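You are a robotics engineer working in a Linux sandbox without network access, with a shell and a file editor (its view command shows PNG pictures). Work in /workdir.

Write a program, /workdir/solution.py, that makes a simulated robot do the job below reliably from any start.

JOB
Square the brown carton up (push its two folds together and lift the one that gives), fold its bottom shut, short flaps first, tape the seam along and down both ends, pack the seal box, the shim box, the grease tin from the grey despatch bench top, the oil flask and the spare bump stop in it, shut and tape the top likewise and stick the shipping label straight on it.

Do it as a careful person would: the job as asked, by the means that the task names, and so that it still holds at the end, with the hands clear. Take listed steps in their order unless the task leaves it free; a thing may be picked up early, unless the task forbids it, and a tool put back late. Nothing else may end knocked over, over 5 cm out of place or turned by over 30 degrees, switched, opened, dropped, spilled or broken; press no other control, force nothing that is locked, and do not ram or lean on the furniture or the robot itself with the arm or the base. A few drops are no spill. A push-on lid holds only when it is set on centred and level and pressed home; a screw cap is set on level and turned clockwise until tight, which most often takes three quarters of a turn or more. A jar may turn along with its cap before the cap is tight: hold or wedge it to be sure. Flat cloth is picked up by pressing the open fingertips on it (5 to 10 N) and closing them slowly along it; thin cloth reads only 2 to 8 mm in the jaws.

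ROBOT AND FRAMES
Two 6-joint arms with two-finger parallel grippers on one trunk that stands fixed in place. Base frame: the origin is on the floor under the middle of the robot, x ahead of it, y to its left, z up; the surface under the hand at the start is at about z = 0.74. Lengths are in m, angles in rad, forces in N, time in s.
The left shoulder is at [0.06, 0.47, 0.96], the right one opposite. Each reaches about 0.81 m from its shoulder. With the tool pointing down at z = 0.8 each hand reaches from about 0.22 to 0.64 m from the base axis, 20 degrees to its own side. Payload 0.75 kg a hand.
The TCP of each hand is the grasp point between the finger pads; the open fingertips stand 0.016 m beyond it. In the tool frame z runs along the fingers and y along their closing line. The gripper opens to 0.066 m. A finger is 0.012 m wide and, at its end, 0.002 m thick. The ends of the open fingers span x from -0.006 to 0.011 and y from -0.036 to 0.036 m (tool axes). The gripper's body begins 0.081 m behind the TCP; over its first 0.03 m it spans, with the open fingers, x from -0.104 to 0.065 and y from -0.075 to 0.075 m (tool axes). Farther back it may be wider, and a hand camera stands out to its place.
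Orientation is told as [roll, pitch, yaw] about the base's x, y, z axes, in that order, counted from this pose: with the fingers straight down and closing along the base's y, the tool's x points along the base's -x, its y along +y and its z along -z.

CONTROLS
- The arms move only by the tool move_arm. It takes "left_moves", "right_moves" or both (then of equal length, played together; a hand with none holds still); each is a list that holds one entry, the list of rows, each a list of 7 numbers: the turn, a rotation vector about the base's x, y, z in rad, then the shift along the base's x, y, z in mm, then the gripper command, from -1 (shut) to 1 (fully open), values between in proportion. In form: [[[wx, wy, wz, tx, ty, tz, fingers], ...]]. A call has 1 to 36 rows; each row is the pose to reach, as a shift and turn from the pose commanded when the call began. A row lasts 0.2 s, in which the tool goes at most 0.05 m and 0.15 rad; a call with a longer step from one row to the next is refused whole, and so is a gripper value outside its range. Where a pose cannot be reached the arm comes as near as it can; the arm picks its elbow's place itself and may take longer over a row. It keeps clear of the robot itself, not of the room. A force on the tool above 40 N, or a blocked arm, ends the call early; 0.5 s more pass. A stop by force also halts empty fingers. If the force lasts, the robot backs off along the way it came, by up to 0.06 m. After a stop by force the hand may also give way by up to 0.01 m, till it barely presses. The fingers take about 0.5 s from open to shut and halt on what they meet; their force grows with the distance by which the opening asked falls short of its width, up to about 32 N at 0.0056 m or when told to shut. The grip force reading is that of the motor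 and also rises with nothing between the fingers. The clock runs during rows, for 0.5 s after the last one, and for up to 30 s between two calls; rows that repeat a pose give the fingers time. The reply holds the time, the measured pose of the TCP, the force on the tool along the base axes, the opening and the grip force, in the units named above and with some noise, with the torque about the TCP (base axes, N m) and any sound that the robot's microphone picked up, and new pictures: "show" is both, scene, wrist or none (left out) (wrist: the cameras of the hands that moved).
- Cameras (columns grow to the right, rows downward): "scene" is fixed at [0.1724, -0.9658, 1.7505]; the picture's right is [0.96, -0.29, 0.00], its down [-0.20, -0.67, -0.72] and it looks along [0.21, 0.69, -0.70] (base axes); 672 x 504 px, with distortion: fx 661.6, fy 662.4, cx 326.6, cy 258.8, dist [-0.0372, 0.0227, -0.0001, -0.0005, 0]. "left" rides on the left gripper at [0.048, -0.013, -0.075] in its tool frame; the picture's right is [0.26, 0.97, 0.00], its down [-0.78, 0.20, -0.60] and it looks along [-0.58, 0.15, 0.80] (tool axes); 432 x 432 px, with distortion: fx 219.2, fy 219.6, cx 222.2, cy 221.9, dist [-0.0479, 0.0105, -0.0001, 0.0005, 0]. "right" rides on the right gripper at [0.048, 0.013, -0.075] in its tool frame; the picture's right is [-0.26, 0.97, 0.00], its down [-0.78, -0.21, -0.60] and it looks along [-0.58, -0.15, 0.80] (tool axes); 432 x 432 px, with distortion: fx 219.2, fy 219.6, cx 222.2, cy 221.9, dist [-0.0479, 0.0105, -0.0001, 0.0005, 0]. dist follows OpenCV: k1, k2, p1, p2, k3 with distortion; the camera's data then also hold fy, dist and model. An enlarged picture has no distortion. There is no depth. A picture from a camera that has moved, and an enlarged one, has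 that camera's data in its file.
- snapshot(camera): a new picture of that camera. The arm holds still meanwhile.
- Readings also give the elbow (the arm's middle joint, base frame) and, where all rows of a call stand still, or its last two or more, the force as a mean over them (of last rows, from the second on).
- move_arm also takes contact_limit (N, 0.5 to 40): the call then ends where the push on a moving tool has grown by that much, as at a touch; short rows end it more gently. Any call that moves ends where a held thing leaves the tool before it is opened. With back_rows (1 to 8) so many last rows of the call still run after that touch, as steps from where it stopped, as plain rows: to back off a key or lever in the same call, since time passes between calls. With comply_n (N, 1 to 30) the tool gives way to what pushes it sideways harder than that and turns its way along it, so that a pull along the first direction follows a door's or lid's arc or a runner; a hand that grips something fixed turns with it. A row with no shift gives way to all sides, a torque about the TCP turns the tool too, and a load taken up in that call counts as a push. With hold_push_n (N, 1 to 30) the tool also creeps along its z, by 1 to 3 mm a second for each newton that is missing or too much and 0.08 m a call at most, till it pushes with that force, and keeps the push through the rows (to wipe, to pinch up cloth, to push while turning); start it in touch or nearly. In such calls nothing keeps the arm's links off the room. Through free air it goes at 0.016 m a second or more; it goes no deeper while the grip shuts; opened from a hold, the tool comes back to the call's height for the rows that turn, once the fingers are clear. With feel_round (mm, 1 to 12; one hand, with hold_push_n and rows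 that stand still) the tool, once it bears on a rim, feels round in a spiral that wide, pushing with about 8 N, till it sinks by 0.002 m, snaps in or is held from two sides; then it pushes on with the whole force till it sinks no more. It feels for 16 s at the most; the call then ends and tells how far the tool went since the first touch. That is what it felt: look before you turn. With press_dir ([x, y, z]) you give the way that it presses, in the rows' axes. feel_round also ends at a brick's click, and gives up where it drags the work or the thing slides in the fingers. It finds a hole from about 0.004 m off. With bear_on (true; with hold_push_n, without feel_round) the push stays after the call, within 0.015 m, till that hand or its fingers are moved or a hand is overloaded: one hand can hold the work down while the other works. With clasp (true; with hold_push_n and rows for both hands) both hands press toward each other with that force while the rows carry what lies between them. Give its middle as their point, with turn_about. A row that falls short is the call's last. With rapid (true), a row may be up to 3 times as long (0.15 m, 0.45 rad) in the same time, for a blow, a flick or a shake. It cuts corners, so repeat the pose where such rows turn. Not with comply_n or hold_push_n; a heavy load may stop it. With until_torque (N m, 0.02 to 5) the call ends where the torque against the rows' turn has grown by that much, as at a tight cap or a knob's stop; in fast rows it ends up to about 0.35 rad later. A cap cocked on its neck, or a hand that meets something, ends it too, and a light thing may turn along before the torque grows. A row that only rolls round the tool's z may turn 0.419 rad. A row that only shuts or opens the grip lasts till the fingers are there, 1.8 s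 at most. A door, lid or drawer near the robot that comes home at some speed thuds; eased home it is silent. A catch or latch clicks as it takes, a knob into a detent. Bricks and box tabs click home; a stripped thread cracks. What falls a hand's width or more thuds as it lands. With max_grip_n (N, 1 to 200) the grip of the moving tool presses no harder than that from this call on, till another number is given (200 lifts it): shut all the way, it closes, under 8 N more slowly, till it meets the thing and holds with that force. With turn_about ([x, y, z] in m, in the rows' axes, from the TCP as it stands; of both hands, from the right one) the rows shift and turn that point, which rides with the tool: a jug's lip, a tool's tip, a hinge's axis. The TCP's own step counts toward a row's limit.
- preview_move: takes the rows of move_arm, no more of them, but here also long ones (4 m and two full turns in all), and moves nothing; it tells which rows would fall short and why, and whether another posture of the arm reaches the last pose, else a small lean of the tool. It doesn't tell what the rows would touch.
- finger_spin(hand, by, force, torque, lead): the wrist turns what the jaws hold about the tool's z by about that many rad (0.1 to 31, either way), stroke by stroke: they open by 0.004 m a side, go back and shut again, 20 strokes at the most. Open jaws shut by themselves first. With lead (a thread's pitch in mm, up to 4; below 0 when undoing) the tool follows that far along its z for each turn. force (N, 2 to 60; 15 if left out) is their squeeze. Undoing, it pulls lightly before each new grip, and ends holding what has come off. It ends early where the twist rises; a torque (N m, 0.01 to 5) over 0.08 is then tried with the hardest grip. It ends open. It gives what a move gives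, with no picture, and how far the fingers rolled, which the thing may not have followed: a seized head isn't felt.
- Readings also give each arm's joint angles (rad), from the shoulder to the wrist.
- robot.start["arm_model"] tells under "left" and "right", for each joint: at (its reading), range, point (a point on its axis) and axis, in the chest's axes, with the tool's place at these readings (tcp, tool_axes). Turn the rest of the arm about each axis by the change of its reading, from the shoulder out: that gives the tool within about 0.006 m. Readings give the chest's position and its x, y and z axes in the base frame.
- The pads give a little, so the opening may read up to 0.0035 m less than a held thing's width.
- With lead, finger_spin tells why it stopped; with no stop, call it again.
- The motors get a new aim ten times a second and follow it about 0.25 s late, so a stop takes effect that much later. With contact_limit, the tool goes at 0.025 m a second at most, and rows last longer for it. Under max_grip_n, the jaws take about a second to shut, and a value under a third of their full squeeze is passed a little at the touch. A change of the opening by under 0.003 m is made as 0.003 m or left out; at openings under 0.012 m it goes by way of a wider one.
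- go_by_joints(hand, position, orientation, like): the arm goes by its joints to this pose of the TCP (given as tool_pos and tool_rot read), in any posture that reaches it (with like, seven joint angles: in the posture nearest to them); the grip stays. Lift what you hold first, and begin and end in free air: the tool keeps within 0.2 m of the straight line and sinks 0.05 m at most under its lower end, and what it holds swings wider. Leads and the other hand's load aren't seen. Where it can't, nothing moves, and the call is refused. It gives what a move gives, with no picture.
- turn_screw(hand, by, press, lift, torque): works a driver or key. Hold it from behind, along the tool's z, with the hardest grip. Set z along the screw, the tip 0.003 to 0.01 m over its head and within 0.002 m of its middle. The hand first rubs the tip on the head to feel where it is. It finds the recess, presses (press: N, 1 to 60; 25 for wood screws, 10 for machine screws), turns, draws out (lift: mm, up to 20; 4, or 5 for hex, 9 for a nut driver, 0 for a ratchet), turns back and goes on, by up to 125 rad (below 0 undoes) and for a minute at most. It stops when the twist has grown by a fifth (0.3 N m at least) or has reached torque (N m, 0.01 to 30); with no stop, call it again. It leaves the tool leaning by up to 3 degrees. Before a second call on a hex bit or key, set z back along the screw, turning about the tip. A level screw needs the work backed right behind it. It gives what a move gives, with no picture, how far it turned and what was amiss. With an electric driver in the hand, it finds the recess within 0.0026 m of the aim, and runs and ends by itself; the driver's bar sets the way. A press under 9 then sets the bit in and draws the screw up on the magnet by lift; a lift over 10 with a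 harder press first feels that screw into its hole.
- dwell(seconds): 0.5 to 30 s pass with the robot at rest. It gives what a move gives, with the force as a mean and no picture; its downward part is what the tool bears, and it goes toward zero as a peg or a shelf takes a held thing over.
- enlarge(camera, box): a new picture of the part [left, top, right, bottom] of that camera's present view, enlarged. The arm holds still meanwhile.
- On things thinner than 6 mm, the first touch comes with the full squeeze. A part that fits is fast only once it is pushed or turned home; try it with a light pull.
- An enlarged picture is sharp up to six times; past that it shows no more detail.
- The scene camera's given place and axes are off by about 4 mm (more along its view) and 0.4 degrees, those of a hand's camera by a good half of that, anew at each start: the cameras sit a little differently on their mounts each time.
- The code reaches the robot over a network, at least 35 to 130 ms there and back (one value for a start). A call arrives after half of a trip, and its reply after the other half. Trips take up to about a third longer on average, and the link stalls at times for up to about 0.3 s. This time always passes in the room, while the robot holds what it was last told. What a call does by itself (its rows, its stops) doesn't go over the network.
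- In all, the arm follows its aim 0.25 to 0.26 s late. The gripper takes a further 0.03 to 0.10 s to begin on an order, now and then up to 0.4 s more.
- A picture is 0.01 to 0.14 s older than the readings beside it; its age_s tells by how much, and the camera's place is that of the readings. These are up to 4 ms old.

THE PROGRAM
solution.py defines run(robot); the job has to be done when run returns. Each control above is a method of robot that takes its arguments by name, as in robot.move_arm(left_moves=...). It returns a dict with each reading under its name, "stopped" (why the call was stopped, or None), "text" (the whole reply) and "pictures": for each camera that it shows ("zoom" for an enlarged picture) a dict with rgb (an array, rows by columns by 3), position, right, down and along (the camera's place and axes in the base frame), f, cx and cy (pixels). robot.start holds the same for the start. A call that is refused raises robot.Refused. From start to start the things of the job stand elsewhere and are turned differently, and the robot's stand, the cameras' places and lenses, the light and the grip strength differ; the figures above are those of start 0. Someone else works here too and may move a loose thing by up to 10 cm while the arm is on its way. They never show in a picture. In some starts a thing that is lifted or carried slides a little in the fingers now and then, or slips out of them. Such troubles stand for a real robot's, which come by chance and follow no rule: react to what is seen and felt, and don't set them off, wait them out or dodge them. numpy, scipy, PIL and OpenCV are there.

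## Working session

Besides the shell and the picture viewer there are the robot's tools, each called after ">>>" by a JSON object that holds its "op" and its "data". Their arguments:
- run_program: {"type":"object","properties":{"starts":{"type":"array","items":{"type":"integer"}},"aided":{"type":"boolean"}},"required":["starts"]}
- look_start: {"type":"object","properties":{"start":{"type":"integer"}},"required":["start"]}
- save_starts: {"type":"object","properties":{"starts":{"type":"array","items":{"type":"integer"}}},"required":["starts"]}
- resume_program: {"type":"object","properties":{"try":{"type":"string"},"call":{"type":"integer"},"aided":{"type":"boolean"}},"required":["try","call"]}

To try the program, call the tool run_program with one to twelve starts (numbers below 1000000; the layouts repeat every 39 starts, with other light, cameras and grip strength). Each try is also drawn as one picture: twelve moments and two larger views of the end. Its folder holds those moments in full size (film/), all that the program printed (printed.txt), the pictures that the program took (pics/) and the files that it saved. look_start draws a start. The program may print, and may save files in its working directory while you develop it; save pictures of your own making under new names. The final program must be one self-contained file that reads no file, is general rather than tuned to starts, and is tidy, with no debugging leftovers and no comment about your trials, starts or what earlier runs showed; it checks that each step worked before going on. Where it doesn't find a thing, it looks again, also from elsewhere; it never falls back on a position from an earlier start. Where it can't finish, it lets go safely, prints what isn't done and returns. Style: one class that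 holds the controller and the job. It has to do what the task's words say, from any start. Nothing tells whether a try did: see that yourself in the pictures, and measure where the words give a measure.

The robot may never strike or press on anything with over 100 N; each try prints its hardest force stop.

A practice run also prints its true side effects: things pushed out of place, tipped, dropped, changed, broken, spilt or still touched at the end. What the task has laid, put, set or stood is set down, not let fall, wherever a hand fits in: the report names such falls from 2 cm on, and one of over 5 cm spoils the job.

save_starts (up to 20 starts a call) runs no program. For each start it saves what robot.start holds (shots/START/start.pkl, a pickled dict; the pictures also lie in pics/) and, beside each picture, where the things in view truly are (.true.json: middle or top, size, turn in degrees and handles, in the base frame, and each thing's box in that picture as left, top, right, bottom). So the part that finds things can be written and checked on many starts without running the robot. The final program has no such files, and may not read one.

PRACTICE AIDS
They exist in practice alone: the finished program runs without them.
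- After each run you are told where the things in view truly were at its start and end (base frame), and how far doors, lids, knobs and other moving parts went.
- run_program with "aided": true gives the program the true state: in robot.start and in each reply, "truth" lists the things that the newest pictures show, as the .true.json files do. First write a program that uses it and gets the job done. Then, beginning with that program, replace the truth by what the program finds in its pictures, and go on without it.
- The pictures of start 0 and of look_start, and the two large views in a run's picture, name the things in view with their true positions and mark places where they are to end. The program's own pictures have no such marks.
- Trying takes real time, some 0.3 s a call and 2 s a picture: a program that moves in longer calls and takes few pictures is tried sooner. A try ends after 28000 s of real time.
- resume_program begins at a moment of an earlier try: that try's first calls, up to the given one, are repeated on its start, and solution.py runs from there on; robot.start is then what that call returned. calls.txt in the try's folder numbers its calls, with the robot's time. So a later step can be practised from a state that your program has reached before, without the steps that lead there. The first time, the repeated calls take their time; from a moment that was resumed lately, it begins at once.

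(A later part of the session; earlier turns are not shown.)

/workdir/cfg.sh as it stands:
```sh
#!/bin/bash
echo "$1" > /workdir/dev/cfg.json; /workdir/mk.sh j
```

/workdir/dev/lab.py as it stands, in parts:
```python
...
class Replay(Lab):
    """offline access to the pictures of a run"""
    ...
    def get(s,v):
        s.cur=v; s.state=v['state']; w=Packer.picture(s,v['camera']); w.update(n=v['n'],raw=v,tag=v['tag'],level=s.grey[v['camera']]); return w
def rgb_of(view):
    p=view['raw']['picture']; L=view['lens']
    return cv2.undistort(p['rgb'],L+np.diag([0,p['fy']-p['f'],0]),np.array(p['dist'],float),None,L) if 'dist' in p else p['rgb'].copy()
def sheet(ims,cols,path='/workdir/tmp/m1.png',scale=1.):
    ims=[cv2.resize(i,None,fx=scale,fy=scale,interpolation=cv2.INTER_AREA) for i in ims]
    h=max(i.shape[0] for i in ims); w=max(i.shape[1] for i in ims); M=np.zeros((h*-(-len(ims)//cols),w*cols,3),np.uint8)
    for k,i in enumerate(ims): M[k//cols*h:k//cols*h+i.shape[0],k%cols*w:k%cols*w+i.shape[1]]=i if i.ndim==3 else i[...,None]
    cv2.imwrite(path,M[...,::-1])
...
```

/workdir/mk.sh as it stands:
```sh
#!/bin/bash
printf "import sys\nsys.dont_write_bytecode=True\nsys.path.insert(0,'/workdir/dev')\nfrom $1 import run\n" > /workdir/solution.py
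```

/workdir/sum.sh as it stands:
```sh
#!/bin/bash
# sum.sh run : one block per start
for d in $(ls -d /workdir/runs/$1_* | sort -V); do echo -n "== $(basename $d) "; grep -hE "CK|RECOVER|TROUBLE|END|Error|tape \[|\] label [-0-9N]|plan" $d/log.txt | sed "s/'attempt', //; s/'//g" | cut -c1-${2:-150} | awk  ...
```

>>> {"op": "run_program", "data": {"starts": [10,13,17,29,37,15,25,4], "aided": true}}

```text
start 10: the program ran to its end; ended at 690 s after 412 calls; force stops 0; side effects: none; picture: runs/109_start10/film.png
truly, at the start (base frame, m): brown carton middle [0.333, -0.234, 0.742], turned -80.0 degrees; seal box middle [0.242, 0.132, 0.756], turned -160.0 degrees; brown carton inside top [0.289, -0.241, 0.828], turned -80.0 degrees; shim box middle [0.345, -0.036, 0.751], turned -68.0 degrees; grease tin middle [0.538, -0.109, 0.753], turned 70.0 degrees; oil flask middle [0.335, 0.212, 0.755], turned 178.0 degrees; spare bump stop middle [0.382, 0.117, 0.76], turned 4.0 degrees; shipping label middle [0.474, 0.017, 0.815], turned -75.0 degrees; label feeder middle [0.499, 0.024, 0.777], turned -75.0 degrees; brown carton left wall middle [0.327, -0.199, 0.749], turned to 2.0 degrees (shut 90.0, open 0.0); brown carton back wall middle [0.362, -0.401, 0.752], turned to 178.0 degrees (shut 90.0, open 0.0); brown carton front bottom flap middle [0.24, -0.25, 0.742], turned to 0.0 degrees (shut 90.0, open 0.0); brown carton front top flap middle [0.425, -0.218, 0.742], turned to 0.0 degrees (shut 90.0, open 0.0); brown carton left bottom flap middle [0.238, -0.214, 0.749], turned to 0.0 degrees (shut 90.0, open 0.0); brown carton left top flap middle [0.415, -0.184, 0.749], turned to 0.0 degrees (shut 90.0, open 0.0); brown carton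 back bottom flap middle [0.269, -0.417, 0.752], turned to 0.0 degrees (shut 90.0, open 0.0)
truly, at the end (base frame, m): brown carton middle [0.24, -0.078, 0.861], turned -81.0 degrees; seal box middle [0.551, 0.242, 0.756], turned -25.0 degrees; brown carton inside top [0.298, -0.069, 0.94], turned -81.0 degrees; shim box middle [0.521, 0.161, 0.751], turned -34.0 degrees; grease tin middle [0.236, 0.121, 0.753], turned 73.0 degrees; oil flask middle [0.423, 0.239, 0.755], turned 143.0 degrees; spare bump stop middle [0.415, 0.138, 0.76], turned -31.0 degrees; shipping label middle [0.474, 0.017, 0.815], turned -75.0 degrees; brown carton right bottom flap middle [0.298, -0.195, 0.98], turned to -0.0 degrees (shut 90.0, open 0.0); brown carton left bottom flap middle [0.258, 0.046, 0.981], turned to 0.1 degrees (shut 90.0, open 0.0); brown carton back bottom flap middle [0.354, -0.064, 1.022], turned to 0.2 degrees (shut 90.0, open 0.0); brown carton right wall middle [0.338, -0.188, 0.9], turned to 88.2 degrees (shut 90.0, open 0.0); brown carton left wall middle [0.298, 0.052, 0.9], turned to 88.2 degrees (shut 90.0, open 0.0); brown carton back wall middle [0.395, -0.058, 0.938], turned to 91.8 degrees (shut 90.0, open 0.0); brown carton front bottom flap middle [0.199, -0.085, 0.945], turned to -0.6 degrees (shut 90.0, open 0.0); brown carton left top flap middle [0.337, 0.059, 0.819], turned to 0.1 degrees (shut 90.0, open 0.0)
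truly, parts that move: brown carton left wall turns from 90 (shut) to 0 (open) degrees: 2 at the start, 2 to 135 on the way, 88.2 at the end; brown carton back wall turns from 90 (shut) to 0 (open) degrees: 178 at the start, 45 to 178 on the way, 91.8 at the end; brown carton front bottom flap turns from 90 (shut) to 0 (open) degrees: 0 at the start, -0.6 to 0.3 on the way, -0.6 at the end; brown carton front top flap turns from 90 (shut) to 0 (open) degrees: 0 at the start, 0 to 2.6 on the way, 2.6 at the end; brown carton left bottom flap turns from 90 (shut) to 0 (open) degrees: 0 at the start, 0 to 0.1 on the way, 0.1 at the end; brown carton left top flap turns from 90 (shut) to 0 (open) degrees: 0 at the start, 0 to 0.1 on the way, 0.1 at the end; brown carton back bottom flap turns from 90 (shut) to 0 (open) degrees: 0 at the start, 0 to 0.3 on the way, 0.2 at the end; brown carton right wall turns from 90 (shut) to 0 (open) degrees: 2 at the start, 2 to 135 on the way, 88.2 at the end

start 13: the program ran to its end; ended at 1238 s after 685 calls; force stops 0; side effects: oil flask was let fall 2 cm into its place; picture: runs/109_start13/film.png
truly, at the start (base frame, m): brown carton middle [0.381, -0.17, 0.742], turned -85.0 degrees; seal box middle [0.324, 0.148, 0.756], turned 119.0 degrees; brown carton inside top [0.337, -0.173, 0.828], turned -85.0 degrees; shim box middle [0.248, -0.003, 0.751], turned -48.0 degrees; grease tin middle [0.373, 0.048, 0.753], turned 84.0 degrees; oil flask middle [0.386, 0.292, 0.755], turned -157.0 degrees; spare bump stop middle [0.423, 0.144, 0.76], turned 160.0 degrees; shipping label middle [0.525, 0.125, 0.815], turned -79.0 degrees; label feeder middle [0.55, 0.13, 0.777], turned -79.0 degrees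; brown carton left bottom flap middle [0.289, -0.142, 0.749], turned to 0.0 degrees (shut 90.0, open 0.0); brown carton left wall middle [0.378, -0.135, 0.749], turned to 2.0 degrees (shut 90.0, open 0.0); brown carton front bottom flap middle [0.288, -0.177, 0.742], turned to 0.0 degrees (shut 90.0, open 0.0); brown carton left top flap middle [0.468, -0.127, 0.749], turned to 0.0 degrees (shut 90.0, open 0.0); brown carton front top flap middle [0.475, -0.162, 0.742], turned to 0.0 degrees (shut 90.0, open 0.0); brown carton back bottom flap middle [0.302, -0.347, 0.752], turned to 0.0 degrees (shut 90.0, open 0.0); brown carton back wall middle [0.395, -0.339, 0.752], turned to 178.0 degrees (shut 90.0, open 0.0)
truly, at the end (base frame, m): brown carton middle [0.399, -0.023, 0.792], turned -35.0 degrees; shipping label middle [0.372, -0.061, 0.845], turned -125.0 degrees; red tape gun middle [0.38, -0.565, 0.769], turned 21.0 degrees; brown carton left top flap middle [0.287, -0.048, 0.839], turned to 90.0 degrees (shut 90.0, open 0.0); brown carton left wall middle [0.251, -0.024, 0.792], turned to 88.1 degrees (shut 90.0, open 0.0); brown carton front top flap middle [0.374, -0.058, 0.843], turned to 90.3 degrees (shut 90.0, open 0.0); brown carton back wall middle [0.303, -0.167, 0.792], turned to 91.9 degrees (shut 90.0, open 0.0); brown carton back top flap middle [0.328, -0.132, 0.843], turned to 90.2 degrees (shut 90.0, open 0.0); label feeder middle [0.55, 0.13, 0.777], turned -79.0 degrees
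truly, parts that move: brown carton left bottom flap turns from 90 (shut) to 0 (open) degrees: 0 at the start, 0 to 146.2 on the way, 89.7 at the end; brown carton left wall turns from 90 (shut) to 0 (open) degrees: 2 at the start, 2 to 135 on the way, 88.1 at the end; brown carton front bottom flap turns from 90 (shut) to 0 (open) degrees: 0 at the start, 0 to 90.3 on the way, 90 at the end; brown carton left top flap turns from 90 (shut) to 0 (open) degrees: 0 at the start, 0 to 146.5 on the way, 90 at the end; brown carton front top flap turns from 90 (shut) to 0 (open) degrees: 0 at the start, -21.8 to 90.3 on the way, 90.3 at the end; brown carton back bottom flap turns from 90 (shut) to 0 (open) degrees: 0 at the start, 0 to 90.4 on the way, 90.1 at the end; brown carton back wall turns from 90 (shut) to 0 (open) degrees: 178 at the start, 45 to 178 on the way, 91.9 at the end; brown carton right wall turns from 90 (shut) to 0 (open) degrees: 2 at the start, 2 to 135 on the way, 88.1 at the end

start 17: the program ran to its end; ended at 1253 s after 719 calls; force stops 0; side effects: none; picture: runs/109_start17/film.png
truly, at the start (base frame, m): brown carton middle [0.422, -0.196, 0.742], turned -73.0 degrees; seal box middle [0.316, 0.242, 0.756], turned 58.0 degrees; brown carton inside top [0.379, -0.209, 0.828], turned -73.0 degrees; shim box middle [0.359, 0.013, 0.751], turned -83.0 degrees; grease tin middle [0.376, 0.144, 0.753], turned 166.0 degrees; oil flask middle [0.45, 0.245, 0.755], turned 27.0 degrees; spare bump stop middle [0.452, 0.023, 0.76], turned -79.0 degrees; shipping label middle [0.538, 0.075, 0.815], turned -84.0 degrees; label feeder middle [0.564, 0.078, 0.777], turned -84.0 degrees; brown carton left bottom flap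 middle [0.326, -0.188, 0.749], turned to 0.0 degrees (shut 90.0, open 0.0); brown carton left wall middle [0.412, -0.162, 0.749], turned to 2.0 degrees (shut 90.0, open 0.0); brown carton front bottom flap middle [0.332, -0.223, 0.742], turned to 0.0 degrees (shut 90.0, open 0.0); brown carton left top flap middle [0.498, -0.137, 0.749], turned to 0.0 degrees (shut 90.0, open 0.0); brown carton front top flap middle [0.512, -0.169, 0.742], turned to 0.0 degrees (shut 90.0, open 0.0); brown carton back bottom flap middle [0.381, -0.386, 0.752], turned to 0.0 degrees (shut 90.0, open 0.0); brown carton back wall middle [0.471, -0.359, 0.752], turned to 178.0 degrees (shut 90.0, open 0.0)
truly, at the end (base frame, m): brown carton middle [0.403, -0.03, 0.792], turned -20.0 degrees; shipping label middle [0.386, -0.07, 0.845], turned -109.0 degrees; red tape gun middle [0.431, -0.593, 0.769], turned -9.0 degrees; brown carton left top flap middle [0.302, -0.085, 0.839], turned to 90.0 degrees (shut 90.0, open 0.0); brown carton front top flap middle [0.388, -0.071, 0.843], turned to 90.3 degrees (shut 90.0, open 0.0); brown carton back wall middle [0.35, -0.195, 0.792], turned to 91.9 degrees (shut 90.0, open 0.0); brown carton left wall middle [0.261, -0.072, 0.792], turned to 88.1 degrees (shut 90.0, open 0.0); brown carton back top flap middle [0.364, -0.155, 0.843], turned to 90.2 degrees (shut 90.0, open 0.0); label feeder middle [0.564, 0.078, 0.777], turned -84.0 degrees
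truly, parts that move: brown carton left bottom flap turns from 90 (shut) to 0 (open) degrees: 0 at the start, 0 to 147.4 on the way, 89.7 at the end; brown carton left wall turns from 90 (shut) to 0 (open) degrees: 2 at the start, 2 to 135 on the way, 88.1 at the end; brown carton front bottom flap turns from 90 (shut) to 0 (open) degrees: 0 at the start, -0.1 to 90.3 on the way, 90.1 at the end; brown carton left top flap turns from 90 (shut) to 0 (open) degrees: 0 at the start, -0.1 to 145.7 on the way, 90 at the end; brown carton front top flap turns from 90 (shut) to 0 (open) degrees: 0 at the start, -23.5 to 90.3 on the way, 90.3 at the end; brown carton back bottom flap turns from 90 (shut) to 0 (open) degrees: 0 at the start, 0 to 90.4 on the way, 90.1 at the end; brown carton back wall turns from 90 (shut) to 0 (open) degrees: 178 at the start, 45 to 178 on the way, 91.9 at the end; brown carton right bottom flap turns from 90 (shut) to 0 (open) degrees: -0 at the start, -0 to 154.2 on the way, 89.7 at the end

start 29: the program ran to its end; ended at 1290 s after 726 calls; force stops 0; side effects: none; picture: runs/109_start29/film.png
truly, at the start (base frame, m): brown carton middle [0.447, -0.183, 0.742], turned -104.0 degrees; seal box middle [0.255, 0.135, 0.756], turned -87.0 degrees; brown carton inside top [0.404, -0.173, 0.828], turned -104.0 degrees; shim box middle [0.221, -0.031, 0.751], turned -7.0 degrees; grease tin middle [0.293, 0.045, 0.753], turned -126.0 degrees; oil flask middle [0.416, 0.108, 0.755], turned -147.0 degrees; spare bump stop middle [0.257, 0.223, 0.76], turned 48.0 degrees; shipping label middle [0.525, 0.095, 0.815], turned -90.0 degrees; brown carton left bottom flap middle [0.368, -0.128, 0.749], turned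 to 0.0 degrees (shut 90.0, open 0.0); brown carton front bottom flap middle [0.356, -0.161, 0.742], turned to 0.0 degrees (shut 90.0, open 0.0); brown carton left wall middle [0.456, -0.149, 0.749], turned to 2.0 degrees (shut 90.0, open 0.0); brown carton back bottom flap middle [0.316, -0.326, 0.752], turned to 0.0 degrees (shut 90.0, open 0.0); label feeder middle [0.551, 0.095, 0.777], turned -90.0 degrees; brown carton back wall middle [0.407, -0.348, 0.752], turned to 178.0 degrees (shut 90.0, open 0.0); brown carton right bottom flap middle [0.311, -0.361, 0.745], turned to -0.0 degrees (shut 90.0, open 0.0); brown carton left top flap middle [0.543, -0.17, 0.749], turned to 0.0 degrees (shut 90.0, open 0.0)
truly, at the end (base frame, m): brown carton middle [0.389, -0.056, 0.792], turned -25.0 degrees; shipping label middle [0.369, -0.098, 0.845], turned -114.0 degrees; red tape gun middle [0.404, -0.603, 0.769], turned 5.0 degrees; brown carton back wall middle [0.322, -0.217, 0.792], turned to 92.0 degrees (shut 90.0, open 0.0); brown carton back top flap middle [0.34, -0.177, 0.843], turned to 90.2 degrees (shut 90.0, open 0.0); brown carton left top flap middle [0.284, -0.103, 0.839], turned to 90.0 degrees (shut 90.0, open 0.0); brown carton right top flap middle [0.426, -0.17, 0.839], turned to 90.0 degrees (shut 90.0, open 0.0); brown carton front top flap middle [0.371, -0.096, 0.843], turned to 90.3 degrees (shut 90.0, open 0.0); brown carton left wall middle [0.245, -0.086, 0.792], turned to 88.0 degrees (shut 90.0, open 0.0); label feeder middle [0.551, 0.095, 0.777], turned -90.0 degrees; brown carton right wall middle [0.466, -0.187, 0.792], turned to 88.0 degrees (shut 90.0, open 0.0)
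truly, parts that move: brown carton left bottom flap turns from 90 (shut) to 0 (open) degrees: 0 at the start, 0 to 145.7 on the way, 89.7 at the end; brown carton front bottom flap turns from 90 (shut) to 0 (open) degrees: 0 at the start, 0 to 90.3 on the way, 90 at the end; brown carton left wall turns from 90 (shut) to 0 (open) degrees: 2 at the start, 2 to 135 on the way, 88 at the end; brown carton back bottom flap turns from 90 (shut) to 0 (open) degrees: 0 at the start, 0 to 90.4 on the way, 90.1 at the end; brown carton back wall turns from 90 (shut) to 0 (open) degrees: 178 at the start, 45 to 178 on the way, 92 at the end; brown carton right bottom flap turns from 90 (shut) to 0 (open) degrees: -0 at the start, -0.1 to 159.6 on the way, 89.8 at the end; brown carton left top flap turns from 90 (shut) to 0 (open) degrees: 0 at the start, 0 to 145.6 on the way, 90 at the end; brown carton right top flap turns from 90 (shut) to 0 (open) degrees: -0 at the start, -0 to 143.6 on the way, 90 at the end

start 37: the program ran to its end; ended at 1217 s after 674 calls; force stops 0; side effects: spare bump stop was let fall 2 cm into its place; picture: runs/109_start37/film.png
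truly, at the start (base frame, m): brown carton middle [0.428, -0.161, 0.742], turned -87.0 degrees; seal box middle [0.269, 0.256, 0.756], turned -140.0 degrees; brown carton inside top [0.383, -0.164, 0.828], turned -87.0 degrees; shim box middle [0.277, 0.002, 0.751], turned 36.0 degrees; grease tin middle [0.431, 0.175, 0.753], turned -20.0 degrees; oil flask middle [0.289, 0.1, 0.755], turned 45.0 degrees; spare bump stop middle [0.406, 0.021, 0.76], turned 94.0 degrees; shipping label middle [0.537, 0.076, 0.815], turned -107.0 degrees; brown carton left bottom flap middle [0.336, -0.131, 0.749], turned to 0.0 degrees (shut 90.0, open 0.0); brown carton front bottom flap middle [0.334, -0.166, 0.742], turned to 0.0 degrees (shut 90.0, open 0.0); brown carton left wall middle [0.426, -0.126, 0.749], turned to 2.0 degrees (shut 90.0, open 0.0); brown carton back bottom flap middle [0.342, -0.336, 0.752], turned to 0.0 degrees (shut 90.0, open 0.0); brown carton left top flap middle [0.516, -0.122, 0.749], turned to 0.0 degrees (shut 90.0, open 0.0); brown carton front top flap middle [0.521, -0.157, 0.742], turned to 0.0 degrees (shut 90.0, open 0.0); brown carton back wall middle [0.436, -0.331, 0.752], turned to 178.0 degrees (shut 90.0, open 0.0); brown carton right bottom flap middle [0.348, -0.371, 0.745], turned to -0.0 degrees (shut 90.0, open 0.0)
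truly, at the end (base frame, m): brown carton middle [0.405, -0.026, 0.792], turned -37.0 degrees; shipping label middle [0.375, -0.06, 0.845], turned -127.0 degrees; brown carton left top flap middle [0.293, -0.049, 0.839], turned to 90.0 degrees (shut 90.0, open 0.0); brown carton left wall middle [0.258, -0.024, 0.792], turned to 88.1 degrees (shut 90.0, open 0.0); brown carton front top flap middle [0.379, -0.061, 0.843], turned to 90.2 degrees (shut 90.0, open 0.0); brown carton back wall middle [0.305, -0.168, 0.792], turned to 91.9 degrees (shut 90.0, open 0.0); red tape gun middle [0.506, -0.59, 0.769], turned 10.0 degrees; brown carton back top flap middle [0.331, -0.133, 0.843], turned to 90.2 degrees (shut 90.0, open 0.0); brown carton right top flap middle [0.417, -0.145, 0.839], turned to 90.0 degrees (shut 90.0, open 0.0)
truly, parts that move: brown carton left bottom flap turns from 90 (shut) to 0 (open) degrees: 0 at the start, 0 to 146.3 on the way, 89.7 at the end; brown carton front bottom flap turns from 90 (shut) to 0 (open) degrees: 0 at the start, 0 to 90.3 on the way, 90 at the end; brown carton left wall turns from 90 (shut) to 0 (open) degrees: 2 at the start, 2 to 135 on the way, 88.1 at the end; brown carton back bottom flap turns from 90 (shut) to 0 (open) degrees: 0 at the start, 0 to 90.4 on the way, 90.1 at the end; brown carton left top flap turns from 90 (shut) to 0 (open) degrees: 0 at the start, 0 to 145.9 on the way, 90 at the end; brown carton front top flap turns from 90 (shut) to 0 (open) degrees: 0 at the start, -24.7 to 90.3 on the way, 90.2 at the end; brown carton back wall turns from 90 (shut) to 0 (open) degrees: 178 at the start, 45 to 178 on the way, 91.9 at the end; brown carton right bottom flap turns from 90 (shut) to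 0 (open) degrees: -0 at the start, -0 to 158.7 on the way, 89.8 at the end

start 15: the program ran to its end; ended at 1321 s after 737 calls; force stops 0; side effects: none; picture: runs/109_start15/film.png
truly, at the start (base frame, m): brown carton middle [0.358, -0.016, 0.742], turned -106.0 degrees; seal box middle [0.238, 0.206, 0.756], turned -68.0 degrees; brown carton inside top [0.315, -0.004, 0.828], turned -106.0 degrees; shim box middle [0.34, 0.285, 0.751], turned 41.0 degrees; grease tin middle [0.322, 0.177, 0.753], turned -102.0 degrees; oil flask middle [0.507, 0.387, 0.755], turned 125.0 degrees; spare bump stop middle [0.48, 0.127, 0.76], turned 177.0 degrees; shipping label middle [0.562, 0.248, 0.815], turned -102.0 degrees; brown carton front bottom flap middle [0.268, 0.009, 0.742], turned to 0.0 degrees (shut 90.0, open 0.0); brown carton left bottom flap middle [0.281, 0.042, 0.749], turned to 0.0 degrees (shut 90.0, open 0.0); label feeder middle [0.587, 0.243, 0.777], turned -102.0 degrees; brown carton left wall middle [0.368, 0.018, 0.749], turned to 2.0 degrees (shut 90.0, open 0.0); brown carton back bottom flap middle [0.222, -0.154, 0.752], turned to 0.0 degrees (shut 90.0, open 0.0); brown carton back wall middle [0.312, -0.179, 0.752], turned to 178.0 degrees (shut 90.0, open 0.0); brown carton left top flap middle [0.454, -0.006, 0.749], turned to 0.0 degrees (shut 90.0, open 0.0); brown carton front top flap middle [0.448, -0.041, 0.742], turned to 0.0 degrees (shut 90.0, open 0.0)
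truly, at the end (base frame, m): brown carton middle [0.409, -0.03, 0.792], turned -36.0 degrees; shipping label middle [0.382, -0.065, 0.845], turned -126.0 degrees; brown carton left top flap middle [0.298, -0.055, 0.839], turned to 90.0 degrees (shut 90.0, open 0.0); brown carton left wall middle [0.262, -0.031, 0.792], turned to 88.1 degrees (shut 90.0, open 0.0); brown carton front top flap middle [0.384, -0.065, 0.843], turned to 90.3 degrees (shut 90.0, open 0.0); brown carton back wall middle [0.312, -0.174, 0.792], turned to 91.9 degrees (shut 90.0, open 0.0); brown carton back top flap middle [0.338, -0.139, 0.843], turned to 90.2 degrees (shut 90.0, open 0.0); red tape gun middle [0.526, -0.463, 0.769], turned -4.0 degrees; brown carton right top flap middle [0.424, -0.149, 0.839], turned to 90.0 degrees (shut 90.0, open 0.0); label feeder middle [0.587, 0.243, 0.777], turned -102.0 degrees
truly, parts that move: brown carton front bottom flap turns from 90 (shut) to 0 (open) degrees: 0 at the start, -0.3 to 90.3 on the way, 90 at the end; brown carton left bottom flap turns from 90 (shut) to 0 (open) degrees: 0 at the start, 0 to 146 on the way, 89.7 at the end; brown carton left wall turns from 90 (shut) to 0 (open) degrees: 2 at the start, 2 to 135 on the way, 88.1 at the end; brown carton back bottom flap turns from 90 (shut) to 0 (open) degrees: 0 at the start, 0 to 90.3 on the way, 90.1 at the end; brown carton back wall turns from 90 (shut) to 0 (open) degrees: 178 at the start, 45 to 178 on the way, 91.9 at the end; brown carton left top flap turns from 90 (shut) to 0 (open) degrees: 0 at the start, 0 to 146 on the way, 90 at the end; brown carton front top flap turns from 90 (shut) to 0 (open) degrees: 0 at the start, -24.4 to 90.3 on the way, 90.3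 at the end; brown carton back top flap turns from 90 (shut) to 0 (open) degrees: 0 at the start, -19 to 90.3 on the way, 90.2 at the end

start 25: the program ran to its end; ended at 968 s after 597 calls; force stops 1, the hardest at 40 N; side effects: none; picture: runs/109_start25/film.png
truly, at the start (base frame, m): seal box middle [0.442, 0.228, 0.756], turned -107.0 degrees; brown carton inside top [0.479, -0.172, 0.828], turned -84.0 degrees; shim box middle [0.398, 0.067, 0.751], turned -97.0 degrees; grease tin middle [0.484, 0.124, 0.753], turned -28.0 degrees; oil flask middle [0.558, 0.219, 0.755], turned 172.0 degrees; spare bump stop middle [0.541, 0.007, 0.76], turned 117.0 degrees; shipping label middle [0.674, 0.161, 0.815], turned -79.0 degrees; brown carton front bottom flap middle [0.43, -0.177, 0.742], turned to 0.0 degrees (shut 90.0, open 0.0); brown carton left bottom flap middle [0.431, -0.142, 0.749], turned to 0.0 degrees (shut 90.0, open 0.0); brown carton back bottom flap middle [0.447, -0.346, 0.752], turned to 0.0 degrees (shut 90.0, open 0.0); brown carton left wall middle [0.52, -0.133, 0.749], turned to 2.0 degrees (shut 90.0, open 0.0); brown carton right bottom flap middle [0.455, -0.381, 0.745], turned to -0.0 degrees (shut 90.0, open 0.0); brown carton back wall middle [0.541, -0.337, 0.752], turned to 178.0 degrees (shut 90.0, open 0.0); brown carton right wall middle [0.544, -0.372, 0.745], turned to 2.0 degrees (shut 90.0, open 0.0); brown carton left top flap middle [0.61, -0.124, 0.749], turned to 0.0 degrees (shut 90.0, open 0.0); brown carton front top flap middle [0.617, -0.158, 0.742], turned to 0.0 degrees (shut 90.0, open 0.0)
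truly, at the end (base frame, m): brown carton middle [0.51, 0.044, 0.792], turned -73.0 degrees; shim box middle [0.412, -0.076, 0.758], turned -74.0 degrees; oil flask middle [0.477, 0.027, 0.761], turned 106.0 degrees; spare bump stop middle [0.379, 0.18, 0.76], turned 137.0 degrees; shipping label middle [0.674, 0.161, 0.815], turned -79.0 degrees; brown carton left top flap middle [0.393, 0.132, 0.882], turned to -0.0 degrees (shut 90.0, open 0.0); brown carton left wall middle [0.393, 0.132, 0.792], turned to 87.7 degrees (shut 90.0, open 0.0); brown carton left bottom flap middle [0.407, 0.091, 0.746], turned to 90.0 degrees (shut 90.0, open 0.0); brown carton back top flap middle [0.348, -0.012, 0.886], turned to 2.8 degrees (shut 90.0, open 0.0); brown carton right top flap middle [0.463, -0.101, 0.882], turned to 0.0 degrees (shut 90.0, open 0.0); brown carton front top flap middle [0.511, 0.044, 0.886], turned to -1.2 degrees (shut 90.0, open 0.0); brown carton back wall middle [0.346, -0.013, 0.792], turned to 92.3 degrees (shut 90.0, open 0.0); brown carton right wall middle [0.463, -0.101, 0.792], turned to 87.7 degrees (shut 90.0, open 0.0); brown carton right bottom flap middle [0.449, -0.06, 0.746], turned to 90.0 degrees (shut 90.0, open 0.0); label feeder middle [0.699, 0.166, 0.777], turned -79.0 degrees
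truly, parts that move: brown carton front bottom flap turns from 90 (shut) to 0 (open) degrees: 0 at the start, 0 to 90.3 on the way, 90.2 at the end; brown carton left bottom flap turns from 90 (shut) to 0 (open) degrees: 0 at the start, 0 to 145.5 on the way, 90 at the end; brown carton back bottom flap turns from 90 (shut) to 0 (open) degrees: 0 at the start, 0 to 90.3 on the way, 90.2 at the end; brown carton left wall turns from 90 (shut) to 0 (open) degrees: 2 at the start, 2 to 94 on the way, 87.7 at the end; brown carton right bottom flap turns from 90 (shut) to 0 (open) degrees: -0 at the start, -0 to 155.8 on the way, 90 at the end; brown carton back wall turns from 90 (shut) to 0 (open) degrees: 178 at the start, 45 to 178 on the way, 92.3 at the end; brown carton right wall turns from 90 (shut) to 0 (open) degrees: 2 at the start, 2 to 135 on the way, 87.7 at the end; brown carton left top flap turns from 90 (shut) to 0 (open) degrees: 0 at the start, 0 to 0.1 on the way, -0 at the end

start 4: the program ran to its end; ended at 1421 s after 823 calls; force stops 0; side effects: oil flask was let fall 2 cm into its place; picture: runs/109_start4/film.png
truly, at the start (base frame, m): brown carton middle [0.411, -0.306, 0.742], turned -100.0 degrees; seal box middle [0.334, 0.146, 0.756], turned 15.0 degrees; brown carton inside top [0.367, -0.298, 0.828], turned -100.0 degrees; shim box middle [0.26, -0.079, 0.751], turned 85.0 degrees; grease tin middle [0.344, -0.108, 0.753], turned -83.0 degrees; oil flask middle [0.389, -0.007, 0.755], turned 24.0 degrees; spare bump stop middle [0.441, 0.099, 0.76], turned 37.0 degrees; shipping label middle [0.525, -0.005, 0.815], turned -90.0 degrees; label feeder middle [0.551, -0.005, 0.777], turned -90.0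 degrees; brown carton back wall middle [0.38, -0.473, 0.752], turned to 178.0 degrees (shut 90.0, open 0.0); brown carton back bottom flap middle [0.288, -0.457, 0.752], turned to 0.0 degrees (shut 90.0, open 0.0); brown carton back top flap middle [0.473, -0.49, 0.752], turned to 0.0 degrees (shut 90.0, open 0.0); brown carton right wall middle [0.374, -0.508, 0.745], turned to 2.0 degrees (shut 90.0, open 0.0); brown carton left bottom flap middle [0.329, -0.256, 0.749], turned to 0.0 degrees (shut 90.0, open 0.0); brown carton right bottom flap middle [0.286, -0.492, 0.745], turned to -0.0 degrees (shut 90.0, open 0.0); brown carton right top flap middle [0.463, -0.524, 0.745], turned to -0.0 degrees (shut 90.0, open 0.0)
truly, at the end (base frame, m): brown carton middle [0.392, -0.1, 0.792], turned -34.0 degrees; shipping label middle [0.365, -0.141, 0.845], turned -123.0 degrees; brown carton back top flap middle [0.324, -0.211, 0.843], turned to 90.2 degrees (shut 90.0, open 0.0); brown carton back wall middle [0.301, -0.247, 0.792], turned to 91.9 degrees (shut 90.0, open 0.0); red tape gun middle [0.407, -0.705, 0.769], turned 10.0 degrees; brown carton right wall middle [0.448, -0.241, 0.792], turned to 88.1 degrees (shut 90.0, open 0.0); brown carton left top flap middle [0.281, -0.129, 0.839], turned to 90.0 degrees (shut 90.0, open 0.0); brown carton front top flap middle [0.368, -0.136, 0.843], turned to 90.3 degrees (shut 90.0, open 0.0); brown carton left wall middle [0.245, -0.106, 0.792], turned to 88.1 degrees (shut 90.0, open 0.0)
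truly, parts that move: brown carton back wall turns from 90 (shut) to 0 (open) degrees: 178 at the start, 45 to 178 on the way, 91.9 at the end; brown carton back bottom flap turns from 90 (shut) to 0 (open) degrees: 0 at the start, 0 to 90.4 on the way, 90.1 at the end; brown carton back top flap turns from 90 (shut) to 0 (open) degrees: 0 at the start, -16.3 to 90.3 on the way, 90.2 at the end; brown carton right wall turns from 90 (shut) to 0 (open) degrees: 2 at the start, 2 to 135 on the way, 88.1 at the end; brown carton left bottom flap turns from 90 (shut) to 0 (open) degrees: 0 at the start, 0 to 147.1 on the way, 89.7 at the end; brown carton right bottom flap turns from 90 (shut) to 0 (open) degrees: -0 at the start, -0.1 to 157.4 on the way, 89.7 at the end; brown carton right top flap turns from 90 (shut) to 0 (open) degrees: -0 at the start, -0 to 143.7 on the way, 90 at the end; brown carton left wall turns from 90 (shut) to 0 (open) degrees: 2 at the start, 2 to 135 on the way, 88.1 at the end
```

```bash
cd /workdir && ./sum.sh 109 190 | grep -v "label None"
```

```text
== 109_start4 [62 90] plan (0.34,-0.08,-90) (0.35,-0.12,-38) (0.35,-0.05,-83) slide 0.08 t13 edges 0.19 0.25 fit [17, 2, 0]
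survey:63 clear:178 square:272 stand:289 short1:304 
[387 683] tape [1. 1. 1.]
bottom:388 turn:419 seal:447 shim:475 grease:504 oil:531 spare:560 short2:586 
[639 1092] RECOVER row 7 (right hand): the held thing left the tool [seal, take_gun, move, play]
[717 1246] tape [1. 1. 1.]
top:718 
[821 1417] label 6.3611093629270335e-15 ([0.365, -0.141, 0.845], -123.0, 0)
label:822 
[823 1421] END
== 109_start10 [67 113] plan (0.32,-0.06,-90) (0.35,-0.12,-38) (0.31,-0.07,-83) slide 0.08 t15 edges 0.18 0.30 fit [30, 9, 4]
survey:68 clear:208 square:320 
[349 591] RECOVER the carton was not found in a shape that it can have [stand_up, locate]
[370 624] RECOVER the carton was not found in a shape that it can have [recover, locate]
[391 657] RECOVER the carton was not found in a shape that it can have [recover, locate]
[412 690] RECOVER the carton was not found in a shape that it can have [recover, locate]
[412 690] TROUBLE the carton was not found in a shape that it can have [recover, locate]
== 109_start13 [62 100] plan (0.34,0.02,-90) (0.37,-0.10,-38) (0.35,-0.05,-83) slide 0.08 t9 edges 0.20 0.40 fit [9, 0, 0]
survey:63 clear:146 square:215 stand:232 short1:247 
[329 604] tape [1. 1. 1.]
bottom:330 turn:361 seal:389 shim:416 grease:444 oil:471 spare:500 short2:527 
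[611 1106] tape [1. 1. 1.]
top:612 
[683 1234] label 0.0 ([0.372, -0.061, 0.845], -125.0, 0)
label:684 
[685 1238] END
== 109_start15 [64 111] plan (0.36,0.10,-90) (0.37,-0.10,-38) (0.35,-0.05,-83) slide 0.04 t6 edges 0.21 0.50 fit [12, 0, 0]
survey:65 clear:150 square:217 stand:234 short1:249 
[338 627] tape [1. 1. 1.]
bottom:339 turn:371 seal:400 shim:427 grease:454 oil:484 spare:512 short2:539 
[577 1029] RECOVER row 4 (right hand): the held thing left the tool [seal, take_gun, move, play]
[666 1204] tape [1. 1. 1.]
top:667 
[735 1317] label -6.3611093629270335e-15 ([0.382, -0.065, 0.845], -126.0, 0)
label:736 
[737 1321] END
== 109_start17 [63 98] plan (0.34,0.02,-82) (0.37,-0.10,-30) (0.36,-0.03,-83) slide 0.04 t9 edges 0.23 0.36 fit [14, 0, 0]
survey:64 clear:157 square:237 stand:255 short1:270 
[353 626] tape [1. 1. 1.]
bottom:354 turn:386 seal:414 shim:442 grease:470 oil:498 spare:526 short2:553 
[634 1115] tape [1. 1. 1.]
top:635 
[717 1250] label 0.0 ([0.386, -0.07, 0.845], -109.0, 0)
label:718 
[719 1253] END
== 109_start25 [62 102] plan (0.44,0.04,-90) (0.43,-0.06,-38) (0.44,0.01,-69) slide 0 t10 edges 0.33 0.35 fit [0, 23, 0]
survey:63 clear:151 square:215 stand:233 short1:248 
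[327 590] RECOVER row 3 (right hand): the force on the tool passed its limit at 40 N  [seal, return_gun, travel, move, play]
[350 630] tape [1. 1. 1.]
bottom:351 turn:382 seal:411 shim:440 grease:467 oil:496 
[514 880] RECOVER the spare bump stop is not where it was seen [pack, take_item, pick]
[540 908] RECOVER the spare bump stop is not where it was seen [pack, take_item, pick]
[566 935] RECOVER the spare bump stop is not where it was seen [pack, take_item, pick]
[597 968] RECOVER the spare bump stop is not where it was seen [pack, take_item, pick]
[597 968] TROUBLE the spare bump stop is not where it was seen [pack, take_item, pick]
== 109_start29 [62 96] plan (0.34,-0.02,-90) (0.37,-0.10,-38) (0.35,-0.05,-83) slide 0.08 t6 edges 0.19 0.35 fit [7, 0, 0]
survey:63 clear:149 square:228 stand:245 short1:260 
[342 632] tape [1. 1. 1.]
bottom:343 turn:374 seal:403 shim:430 grease:458 oil:486 spare:513 short2:540 
[623 1127] tape [1. 1. 1.]
top:624 
[724 1286] label -3.1805546814635168e-15 ([0.369, -0.098, 0.845], -114.0, 0)
label:725 
[726 1290] END
== 109_start37 [62 106] plan (0.34,-0.02,-90) (0.37,-0.10,-38) (0.35,-0.05,-83) slide 0.08 t5 edges 0.19 0.35 fit [7, 0, 0]
survey:63 clear:146 square:199 stand:216 short1:231 
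[315 594] tape [1. 1. 1.]
bottom:316 turn:347 seal:375 shim:403 grease:431 oil:460 spare:489 short2:516 
[602 1096] tape [1. 1. 1.]
top:603 
[672 1213] label 0.0 ([0.375, -0.06, 0.845], -127.0, 0)
label:673 
[674 1217] END
```

```bash
cd /workdir; grep -A4 "CK square" -B6 runs/109_start10/log.txt | grep -v share | cut -c1-190; echo; grep -A14 "CK oil" runs/109_start25/log.txt | cut -c1-170; echo; for s in 13 4; do grep -A7 "CK grease" runs/109_start$s/log.txt | grep -v share | cut -c1-150; done; grep -A7 "CK oil" runs/109_start37/log.txt | grep -v share| cut -c1-150
```

```text
[282 459] locate [ 0.322 -0.264] -87 err [-4. -0. -1. -0.] moved [ 1.  1. -0.] th 2/2 [0 0 0 0] [0 0 0 0 0 0 0 0]
[302 495] locate [ 0.319 -0.26 ] -87 err [-4. -0. -1.  0.] moved [-2. -0.  0.] th 19/20 [0 0 0 0] [0 0 0 0 0 0 0 0]
[319 539] locate [ 0.327 -0.265] -87 err [-4. -2.  0. -0.] moved [ 7. 15. -0.] th 93/93 [0 0 1 1] [0 0 0 0 0 0 0 0]
[320 541] CK square 320 real 192
[349 591] locate [ 0.31 -0.07] -83 err [ -8.  -2. -24.  -2.] moved [0. 0. 0.] th 92/88 [0 0 1 1] [-1  0  0  0  3  0  0  0]
[349 591] RECOVER the carton was not found in a shape that it can have ['attempt', 'stand_up', 'locate']
[349 591] L [0.348 0.113 1.114] e[0. 2. 4.] F[ 9 -8  5] o0.0660 R [ 0.325 -0.257  1.11 ] e[-0. -0.  1.] F[-6 -1 -3] o0.0660
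[370 624] locate [ 0.31 -0.07] -83 err [ -8.  -2. -24.  -2.] moved [0. 0. 0.] th 92/88 [0 0 1 1] [-1  0  0  0  3  0  0  0]

[496 860] CK oil 496 real 33
[499 864] find spare bump stop [0.373 0.179] 0 err [-6. -1.]  
[502 870] find spare bump stop [0.377 0.205] 0 err [-2. 25.]  
[505 872] find spare bump stop [0.375 0.18 ] 0 err [-4.  0.]  
[508 875] find spare bump stop [0.378 0.207] 0 err [-1. 27.]  
[511 877] find spare bump stop [0.375 0.181] 0 err [-4.  1.]  
[514 880] find spare bump stop [0.379 0.206] 0 err [-0. 26.]  
[514 880] RECOVER the spare bump stop is not where it was seen ['attempt', 'pack', 'take_item', 'pick']
[514 880] L [0.386 0.23  0.853] e[ 0. -0.  0.] F[1 1 2] o0.0656 R [ 0.258 -0.479  1.058] e[-2.  1. -2.] F[ 0 -1  0] o0.0660
[522 889] locate [0.424 0.014] -73 err [-4. -2.  2.  0.] moved [-0.  0.  0.] th 93/92 [ 2  6  0 -1] [ 3  0 -1  0 90 90 90 90]
[522 889]   share 0.85
[525 893] find spare bump stop [0.374 0.181] 0 err [-5.  1.]  
[528 898] find spare bump stop [0.378 0.206] 0 err [-1. 26.]  
[531 900] find spare bump stop [0.376 0.181] 0 err [-3.  1.]  
[534 902] find spare bump stop [0.379 0.206] 0 err [-0. 26.]  

[444 799] CK grease 444 real 32
[447 802] find oil flask [0.42 0.34] 158 err [-4. -1.] -0 
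[450 805] find oil flask [0.419 0.34 ] 158 err [-5. -1.] -0 
[453 807] find oil flask [0.418 0.341] 159 err [-6. -0.] 1 
[457 814] find oil flask [0.418 0.341] 160 err [-7. -1.] 2 
[470 837] locate [ 0.347 -0.049] -87 err [-2. -2.  2.  0.] moved [ 0. -0.  0.] th 92/92 [-1  5  1  1] [ 0  0 -1  0 90 94 90 90]
[471 839] CK oil 471 real 32
[504 869] CK grease 504 real 32
[507 874] find oil flask [0.58 0.18] -30 err [-1. -3.] 0 
[510 878] find oil flask [0.578 0.181] -30 err [-3. -2.] 0 
[513 880] find oil flask [0.578 0.181] -30 err [-3. -2.] 0 
[517 887] find oil flask [0.58  0.182] -29 err [-2. -1.] 0 
[530 909] locate [ 0.349 -0.05 ] -87 err [-2. -2.  2. -0.] moved [-0. -0. -0.] th 93/92 [0 7 2 0] [ 2  0 -1  0 90 90 90 90]
[531 911] CK oil 531 real 35
[460 828] CK oil 460 real 34
[463 831] find spare bump stop [0.249 0.161] 0 err [ 2. -1.]  
[466 836] find spare bump stop [0.251 0.162] 0 err [4. 0.]  
[470 839] find spare bump stop [0.251 0.162] 0 err [4. 0.]  
[474 846] find spare bump stop [0.254 0.162] 0 err [5. 1.]  
[488 868] locate [ 0.345 -0.049] -86 err [ 3. -2.  2. -0.] moved [-0. -0. -0.] th 92/92 [1 5 0 4] [ 0  0 -2  0 90 93 90 90]
[489 869] CK spare 489 real 34
```

```bash
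cd /workdir && cat dev/lab.py | cut -c1-220 | head -90; ls runs/109_start13 | head -30
```

```text
"""dev wrapper round src/*: logging, truth, checkpoints"""
from scipy.optimize import least_squares
import glob,pickle,os,sys,json,time
for _f in sorted(glob.glob('/workdir/src/*.py')):
    if os.path.basename(_f)[0] in 'ab': exec(compile(open(_f).read(),_f,'exec'))
_fs=[f for f in sorted(glob.glob('/workdir/src/*.py')) if os.path.basename(f)[0] not in 'abz']
_t=''.join(open(f).read() for f in _fs); open('/workdir/tmp/_cls.py','w').write(_t); exec(compile(_t,'/workdir/tmp/_cls.py','exec'))
np.set_printoptions(precision=3,suppress=True,linewidth=200)
WALLS=('front','right','back','left')
NOSAVE=('robot','out','views','raw')
class Lab(Packer):
    def __init__(s,robot,resume=None):
        s.robot=robot; s.out=open('log.txt','w'); s.views=[]
        if resume:
            s.__dict__.update(pickle.load(open(glob.glob(f'/workdir/runs/{resume[0]}/ck_{resume[1]}.pkl')[0],'rb'))); s.state.update(robot.start); s.postures=[getattr(s,"carton",None)]; return
        super().__init__(robot); s.n=0; s.truth={}; s.true_flaps=np.zeros(8); s.take(robot.start)
    def dry(s): return 'Fake' in str(s.robot)
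    def p(s,*a): print(f'[{s.n} {s.state.get("time_s"):.0f}]',*a,file=s.out,flush=True)
    def take(s,r):
        s.fresh={t['name'].replace('brown carton ','').replace('brown ',''):t for t in r.get('truth',[]) or []}; s.truth.update(s.fresh)
    def call(s,name,**k):
        r=super().call(name,**k); s.n+=1; s.take(r); s.raw=r
        ex=[l[:160] for l in r['text'].split('\n') if not l.startswith(('time_s','left_','right_','chest','left joints','right joints','taken','stops so')) and name!='enlarge']
        if ex: s.p('text',ex)
        return r
    def picture(s,camera,box=None):
        v=super().picture(camera,box); v['n']=s.n
        s.views.append(dict(n=s.n,camera=camera,box=box,picture=next(iter(s.raw['pictures'].values())),state={k:a for k,a in s.state.items() if k not in('pictures','text','truth')},truth=s.fresh,tag=getattr(s,'tag','')))
    def st(s,*a,hands=SIDE):
        s.p(*a,*[f"{h[0].upper()} {s.tool(h)[:3,3]} e{((s.tool(h)-s.goal[h])[:3,3]*1e3).round(0)} F{np.round(s.state[h+'_force']).astype(int)} o{s.state[h+'_opening']:.4f}" for h in hands])
    def true_carton(s):
        """frame with z to the bottom flaps, corner angle, flaps (bottom, top)"""
        T=s.truth; th=[T[w]['now'] if w!='back wall' else 180-T[w]['now'] for w in('left wall','right wall','back wall') if w in T]; th=np.mean(th)*DEG if th else np.pi/2
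        names=['carton','right wall','back wall','left wall']+[f'{w} {e} flap' for e in('bottom','top') for w in WALLS]
        for k,n in enumerate(names[4:]):
            if n in T: s.true_flaps[k]=T[n]['now']*DEG
        M=carton_panels(np.eye(4),th,s.true_flaps)[0]; K=[k for k,n in enumerate(names) if n in T]
        if len(K)<3: return None,th,s.true_flaps
        A=M[K]; B=np.array([T[names[k]]['centre'] for k in K]); R=Rotation.align_vectors(B-B.mean(0),A-A.mean(0))[0].as_matrix()
        return pose(B.mean(0)-R@A.mean(0),R),th,s.true_flaps.copy()
    def tell(s,tag='',cams=('scene',)):
        if cams: s.truth={}
        for c in cams: s.picture(c)
        C,th,f=s.true_carton(); T=s.truth; fl=' '.join(e[0]+'['+' '.join(f"{T[f'{w} {e} flap']['now']:.0f}" if f'{w} {e} flap' in T else '?' for w in WALLS)+']' for e in('bottom','top'))
        s.p(tag,*(() if C is None else ('TRUE',C[:3,3],f'{bearing(C[:3,0])/DEG:.1f}','z',C[:3,2].round(2))),f'th{th/DEG:.0f}',fl); return C,th,f
    def ck(s,name,*a):
        s.call('dwell',seconds=0.5); d={k:v for k,v in s.__dict__.items() if k not in NOSAVE}; d['state']={k:v for k,v in s.state.items() if k!='pictures'}
        pickle.dump(d,open(f'ck_{name}.pkl','wb')); s.p('CK',name,s.n,*a)
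    def save(s): pickle.dump(dict(views=s.views,**{k:v for k,v in s.__dict__.items() if k in('errors','grey','mount','fold','carton','blocks','places')}),open('views.pkl','wb'))
class Replay(Lab):
    """offline access to the pictures of a run"""
    def __init__(s,run):
        s.dir=glob.glob(f'/workdir/runs/{run}')[0]; d=pickle.load(open(s.dir+'/views.pkl','rb')); s.saved=d.pop('views'); s.__dict__.update(d); s.n=0; s.out=sys.stdout; s.truth={}; s.true_flaps=np.zeros(8)
        for v in s.saved: s.truth.update(v['truth'])
    def call(s,name,**k): return dict(pictures={'x':s.cur['picture']})
    def get(s,v):
        s.cur=v; s.state=v['state']; w=Packer.picture(s,v['camera']); w.update(n=v['n'],raw=v,tag=v['tag'],level=s.grey[v['camera']]); return w
def rgb_of(view):
    p=view['raw']['picture']; L=view['lens']
    return cv2.undistort(p['rgb'],L+np.diag([0,p['fy']-p['f'],0]),np.array(p['dist'],float),None,L) if 'dist' in p else p['rgb'].copy()
def sheet(ims,cols,path='/workdir/tmp/m1.png',scale=1.):
    ims=[cv2.resize(i,None,fx=scale,fy=scale,interpolation=cv2.INTER_AREA) for i in ims]
    h=max(i.shape[0] for i in ims); w=max(i.shape[1] for i in ims); M=np.zeros((h*-(-len(ims)//cols),w*cols,3),np.uint8)
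    for k,i in enumerate(ims): M[k//cols*h:k//cols*h+i.shape[0],k%cols*w:k%cols*w+i.shape[1]]=i if i.ndim==3 else i[...,None]
    cv2.imwrite(path,M[...,::-1])
def overlay(s,view,boxes):
    im=rgb_of(view); im[view['known']<.5]=im[view['known']<.5]//2+np.uint8([0,0,70])
    if boxes is not None:
        w,sp,px,n=outline(view,s.eye(view),boxes); o=warm_edges(view,px,n,2.)
        for u,k in zip(px,o): cv2.circle(im,np.round(u).astype(int).tolist(),1,(0,255,0) if np.isfinite(k) else (255,0,255),-1)
    return im
calls.txt
ck_bottom.pkl
ck_clear.pkl
ck_grease.pkl
ck_label.pkl
ck_oil.pkl
ck_seal.pkl
ck_shim.pkl
ck_short1.pkl
ck_short2.pkl
ck_spare.pkl
ck_square.pkl
ck_stand.pkl
ck_survey.pkl
ck_top.pkl
ck_turn.pkl
film
film.png
log.txt
pics
printed.txt
solution.py
views.pkl
```

```bash
cd /workdir && ./cfg.sh '{"resume":["109_start10","square"],"stop":"stand","fatal":1,"film":["carry"],"split":{"carry":1}}'; cat > tmp/t44.py <<'E'
import sys; sys.path.insert(0,'/workdir/dev')
from j import *
s=Replay('109_start25')
V=[v for v in s.saved if 498<=v['n']<=503]; print([(v['n'],v['camera']) for v in V])
W=[s.get(v) for v in V[-2:]]
ims=[]
for w in W: ims+=[rgb_of(w),np.uint8(np.clip(w['orange'],0,1)*255)]
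sheet(ims,4,scale=.7)
E
python3 tmp/t44.py
```

```text
[(499, 'left'), (502, 'left')]
```

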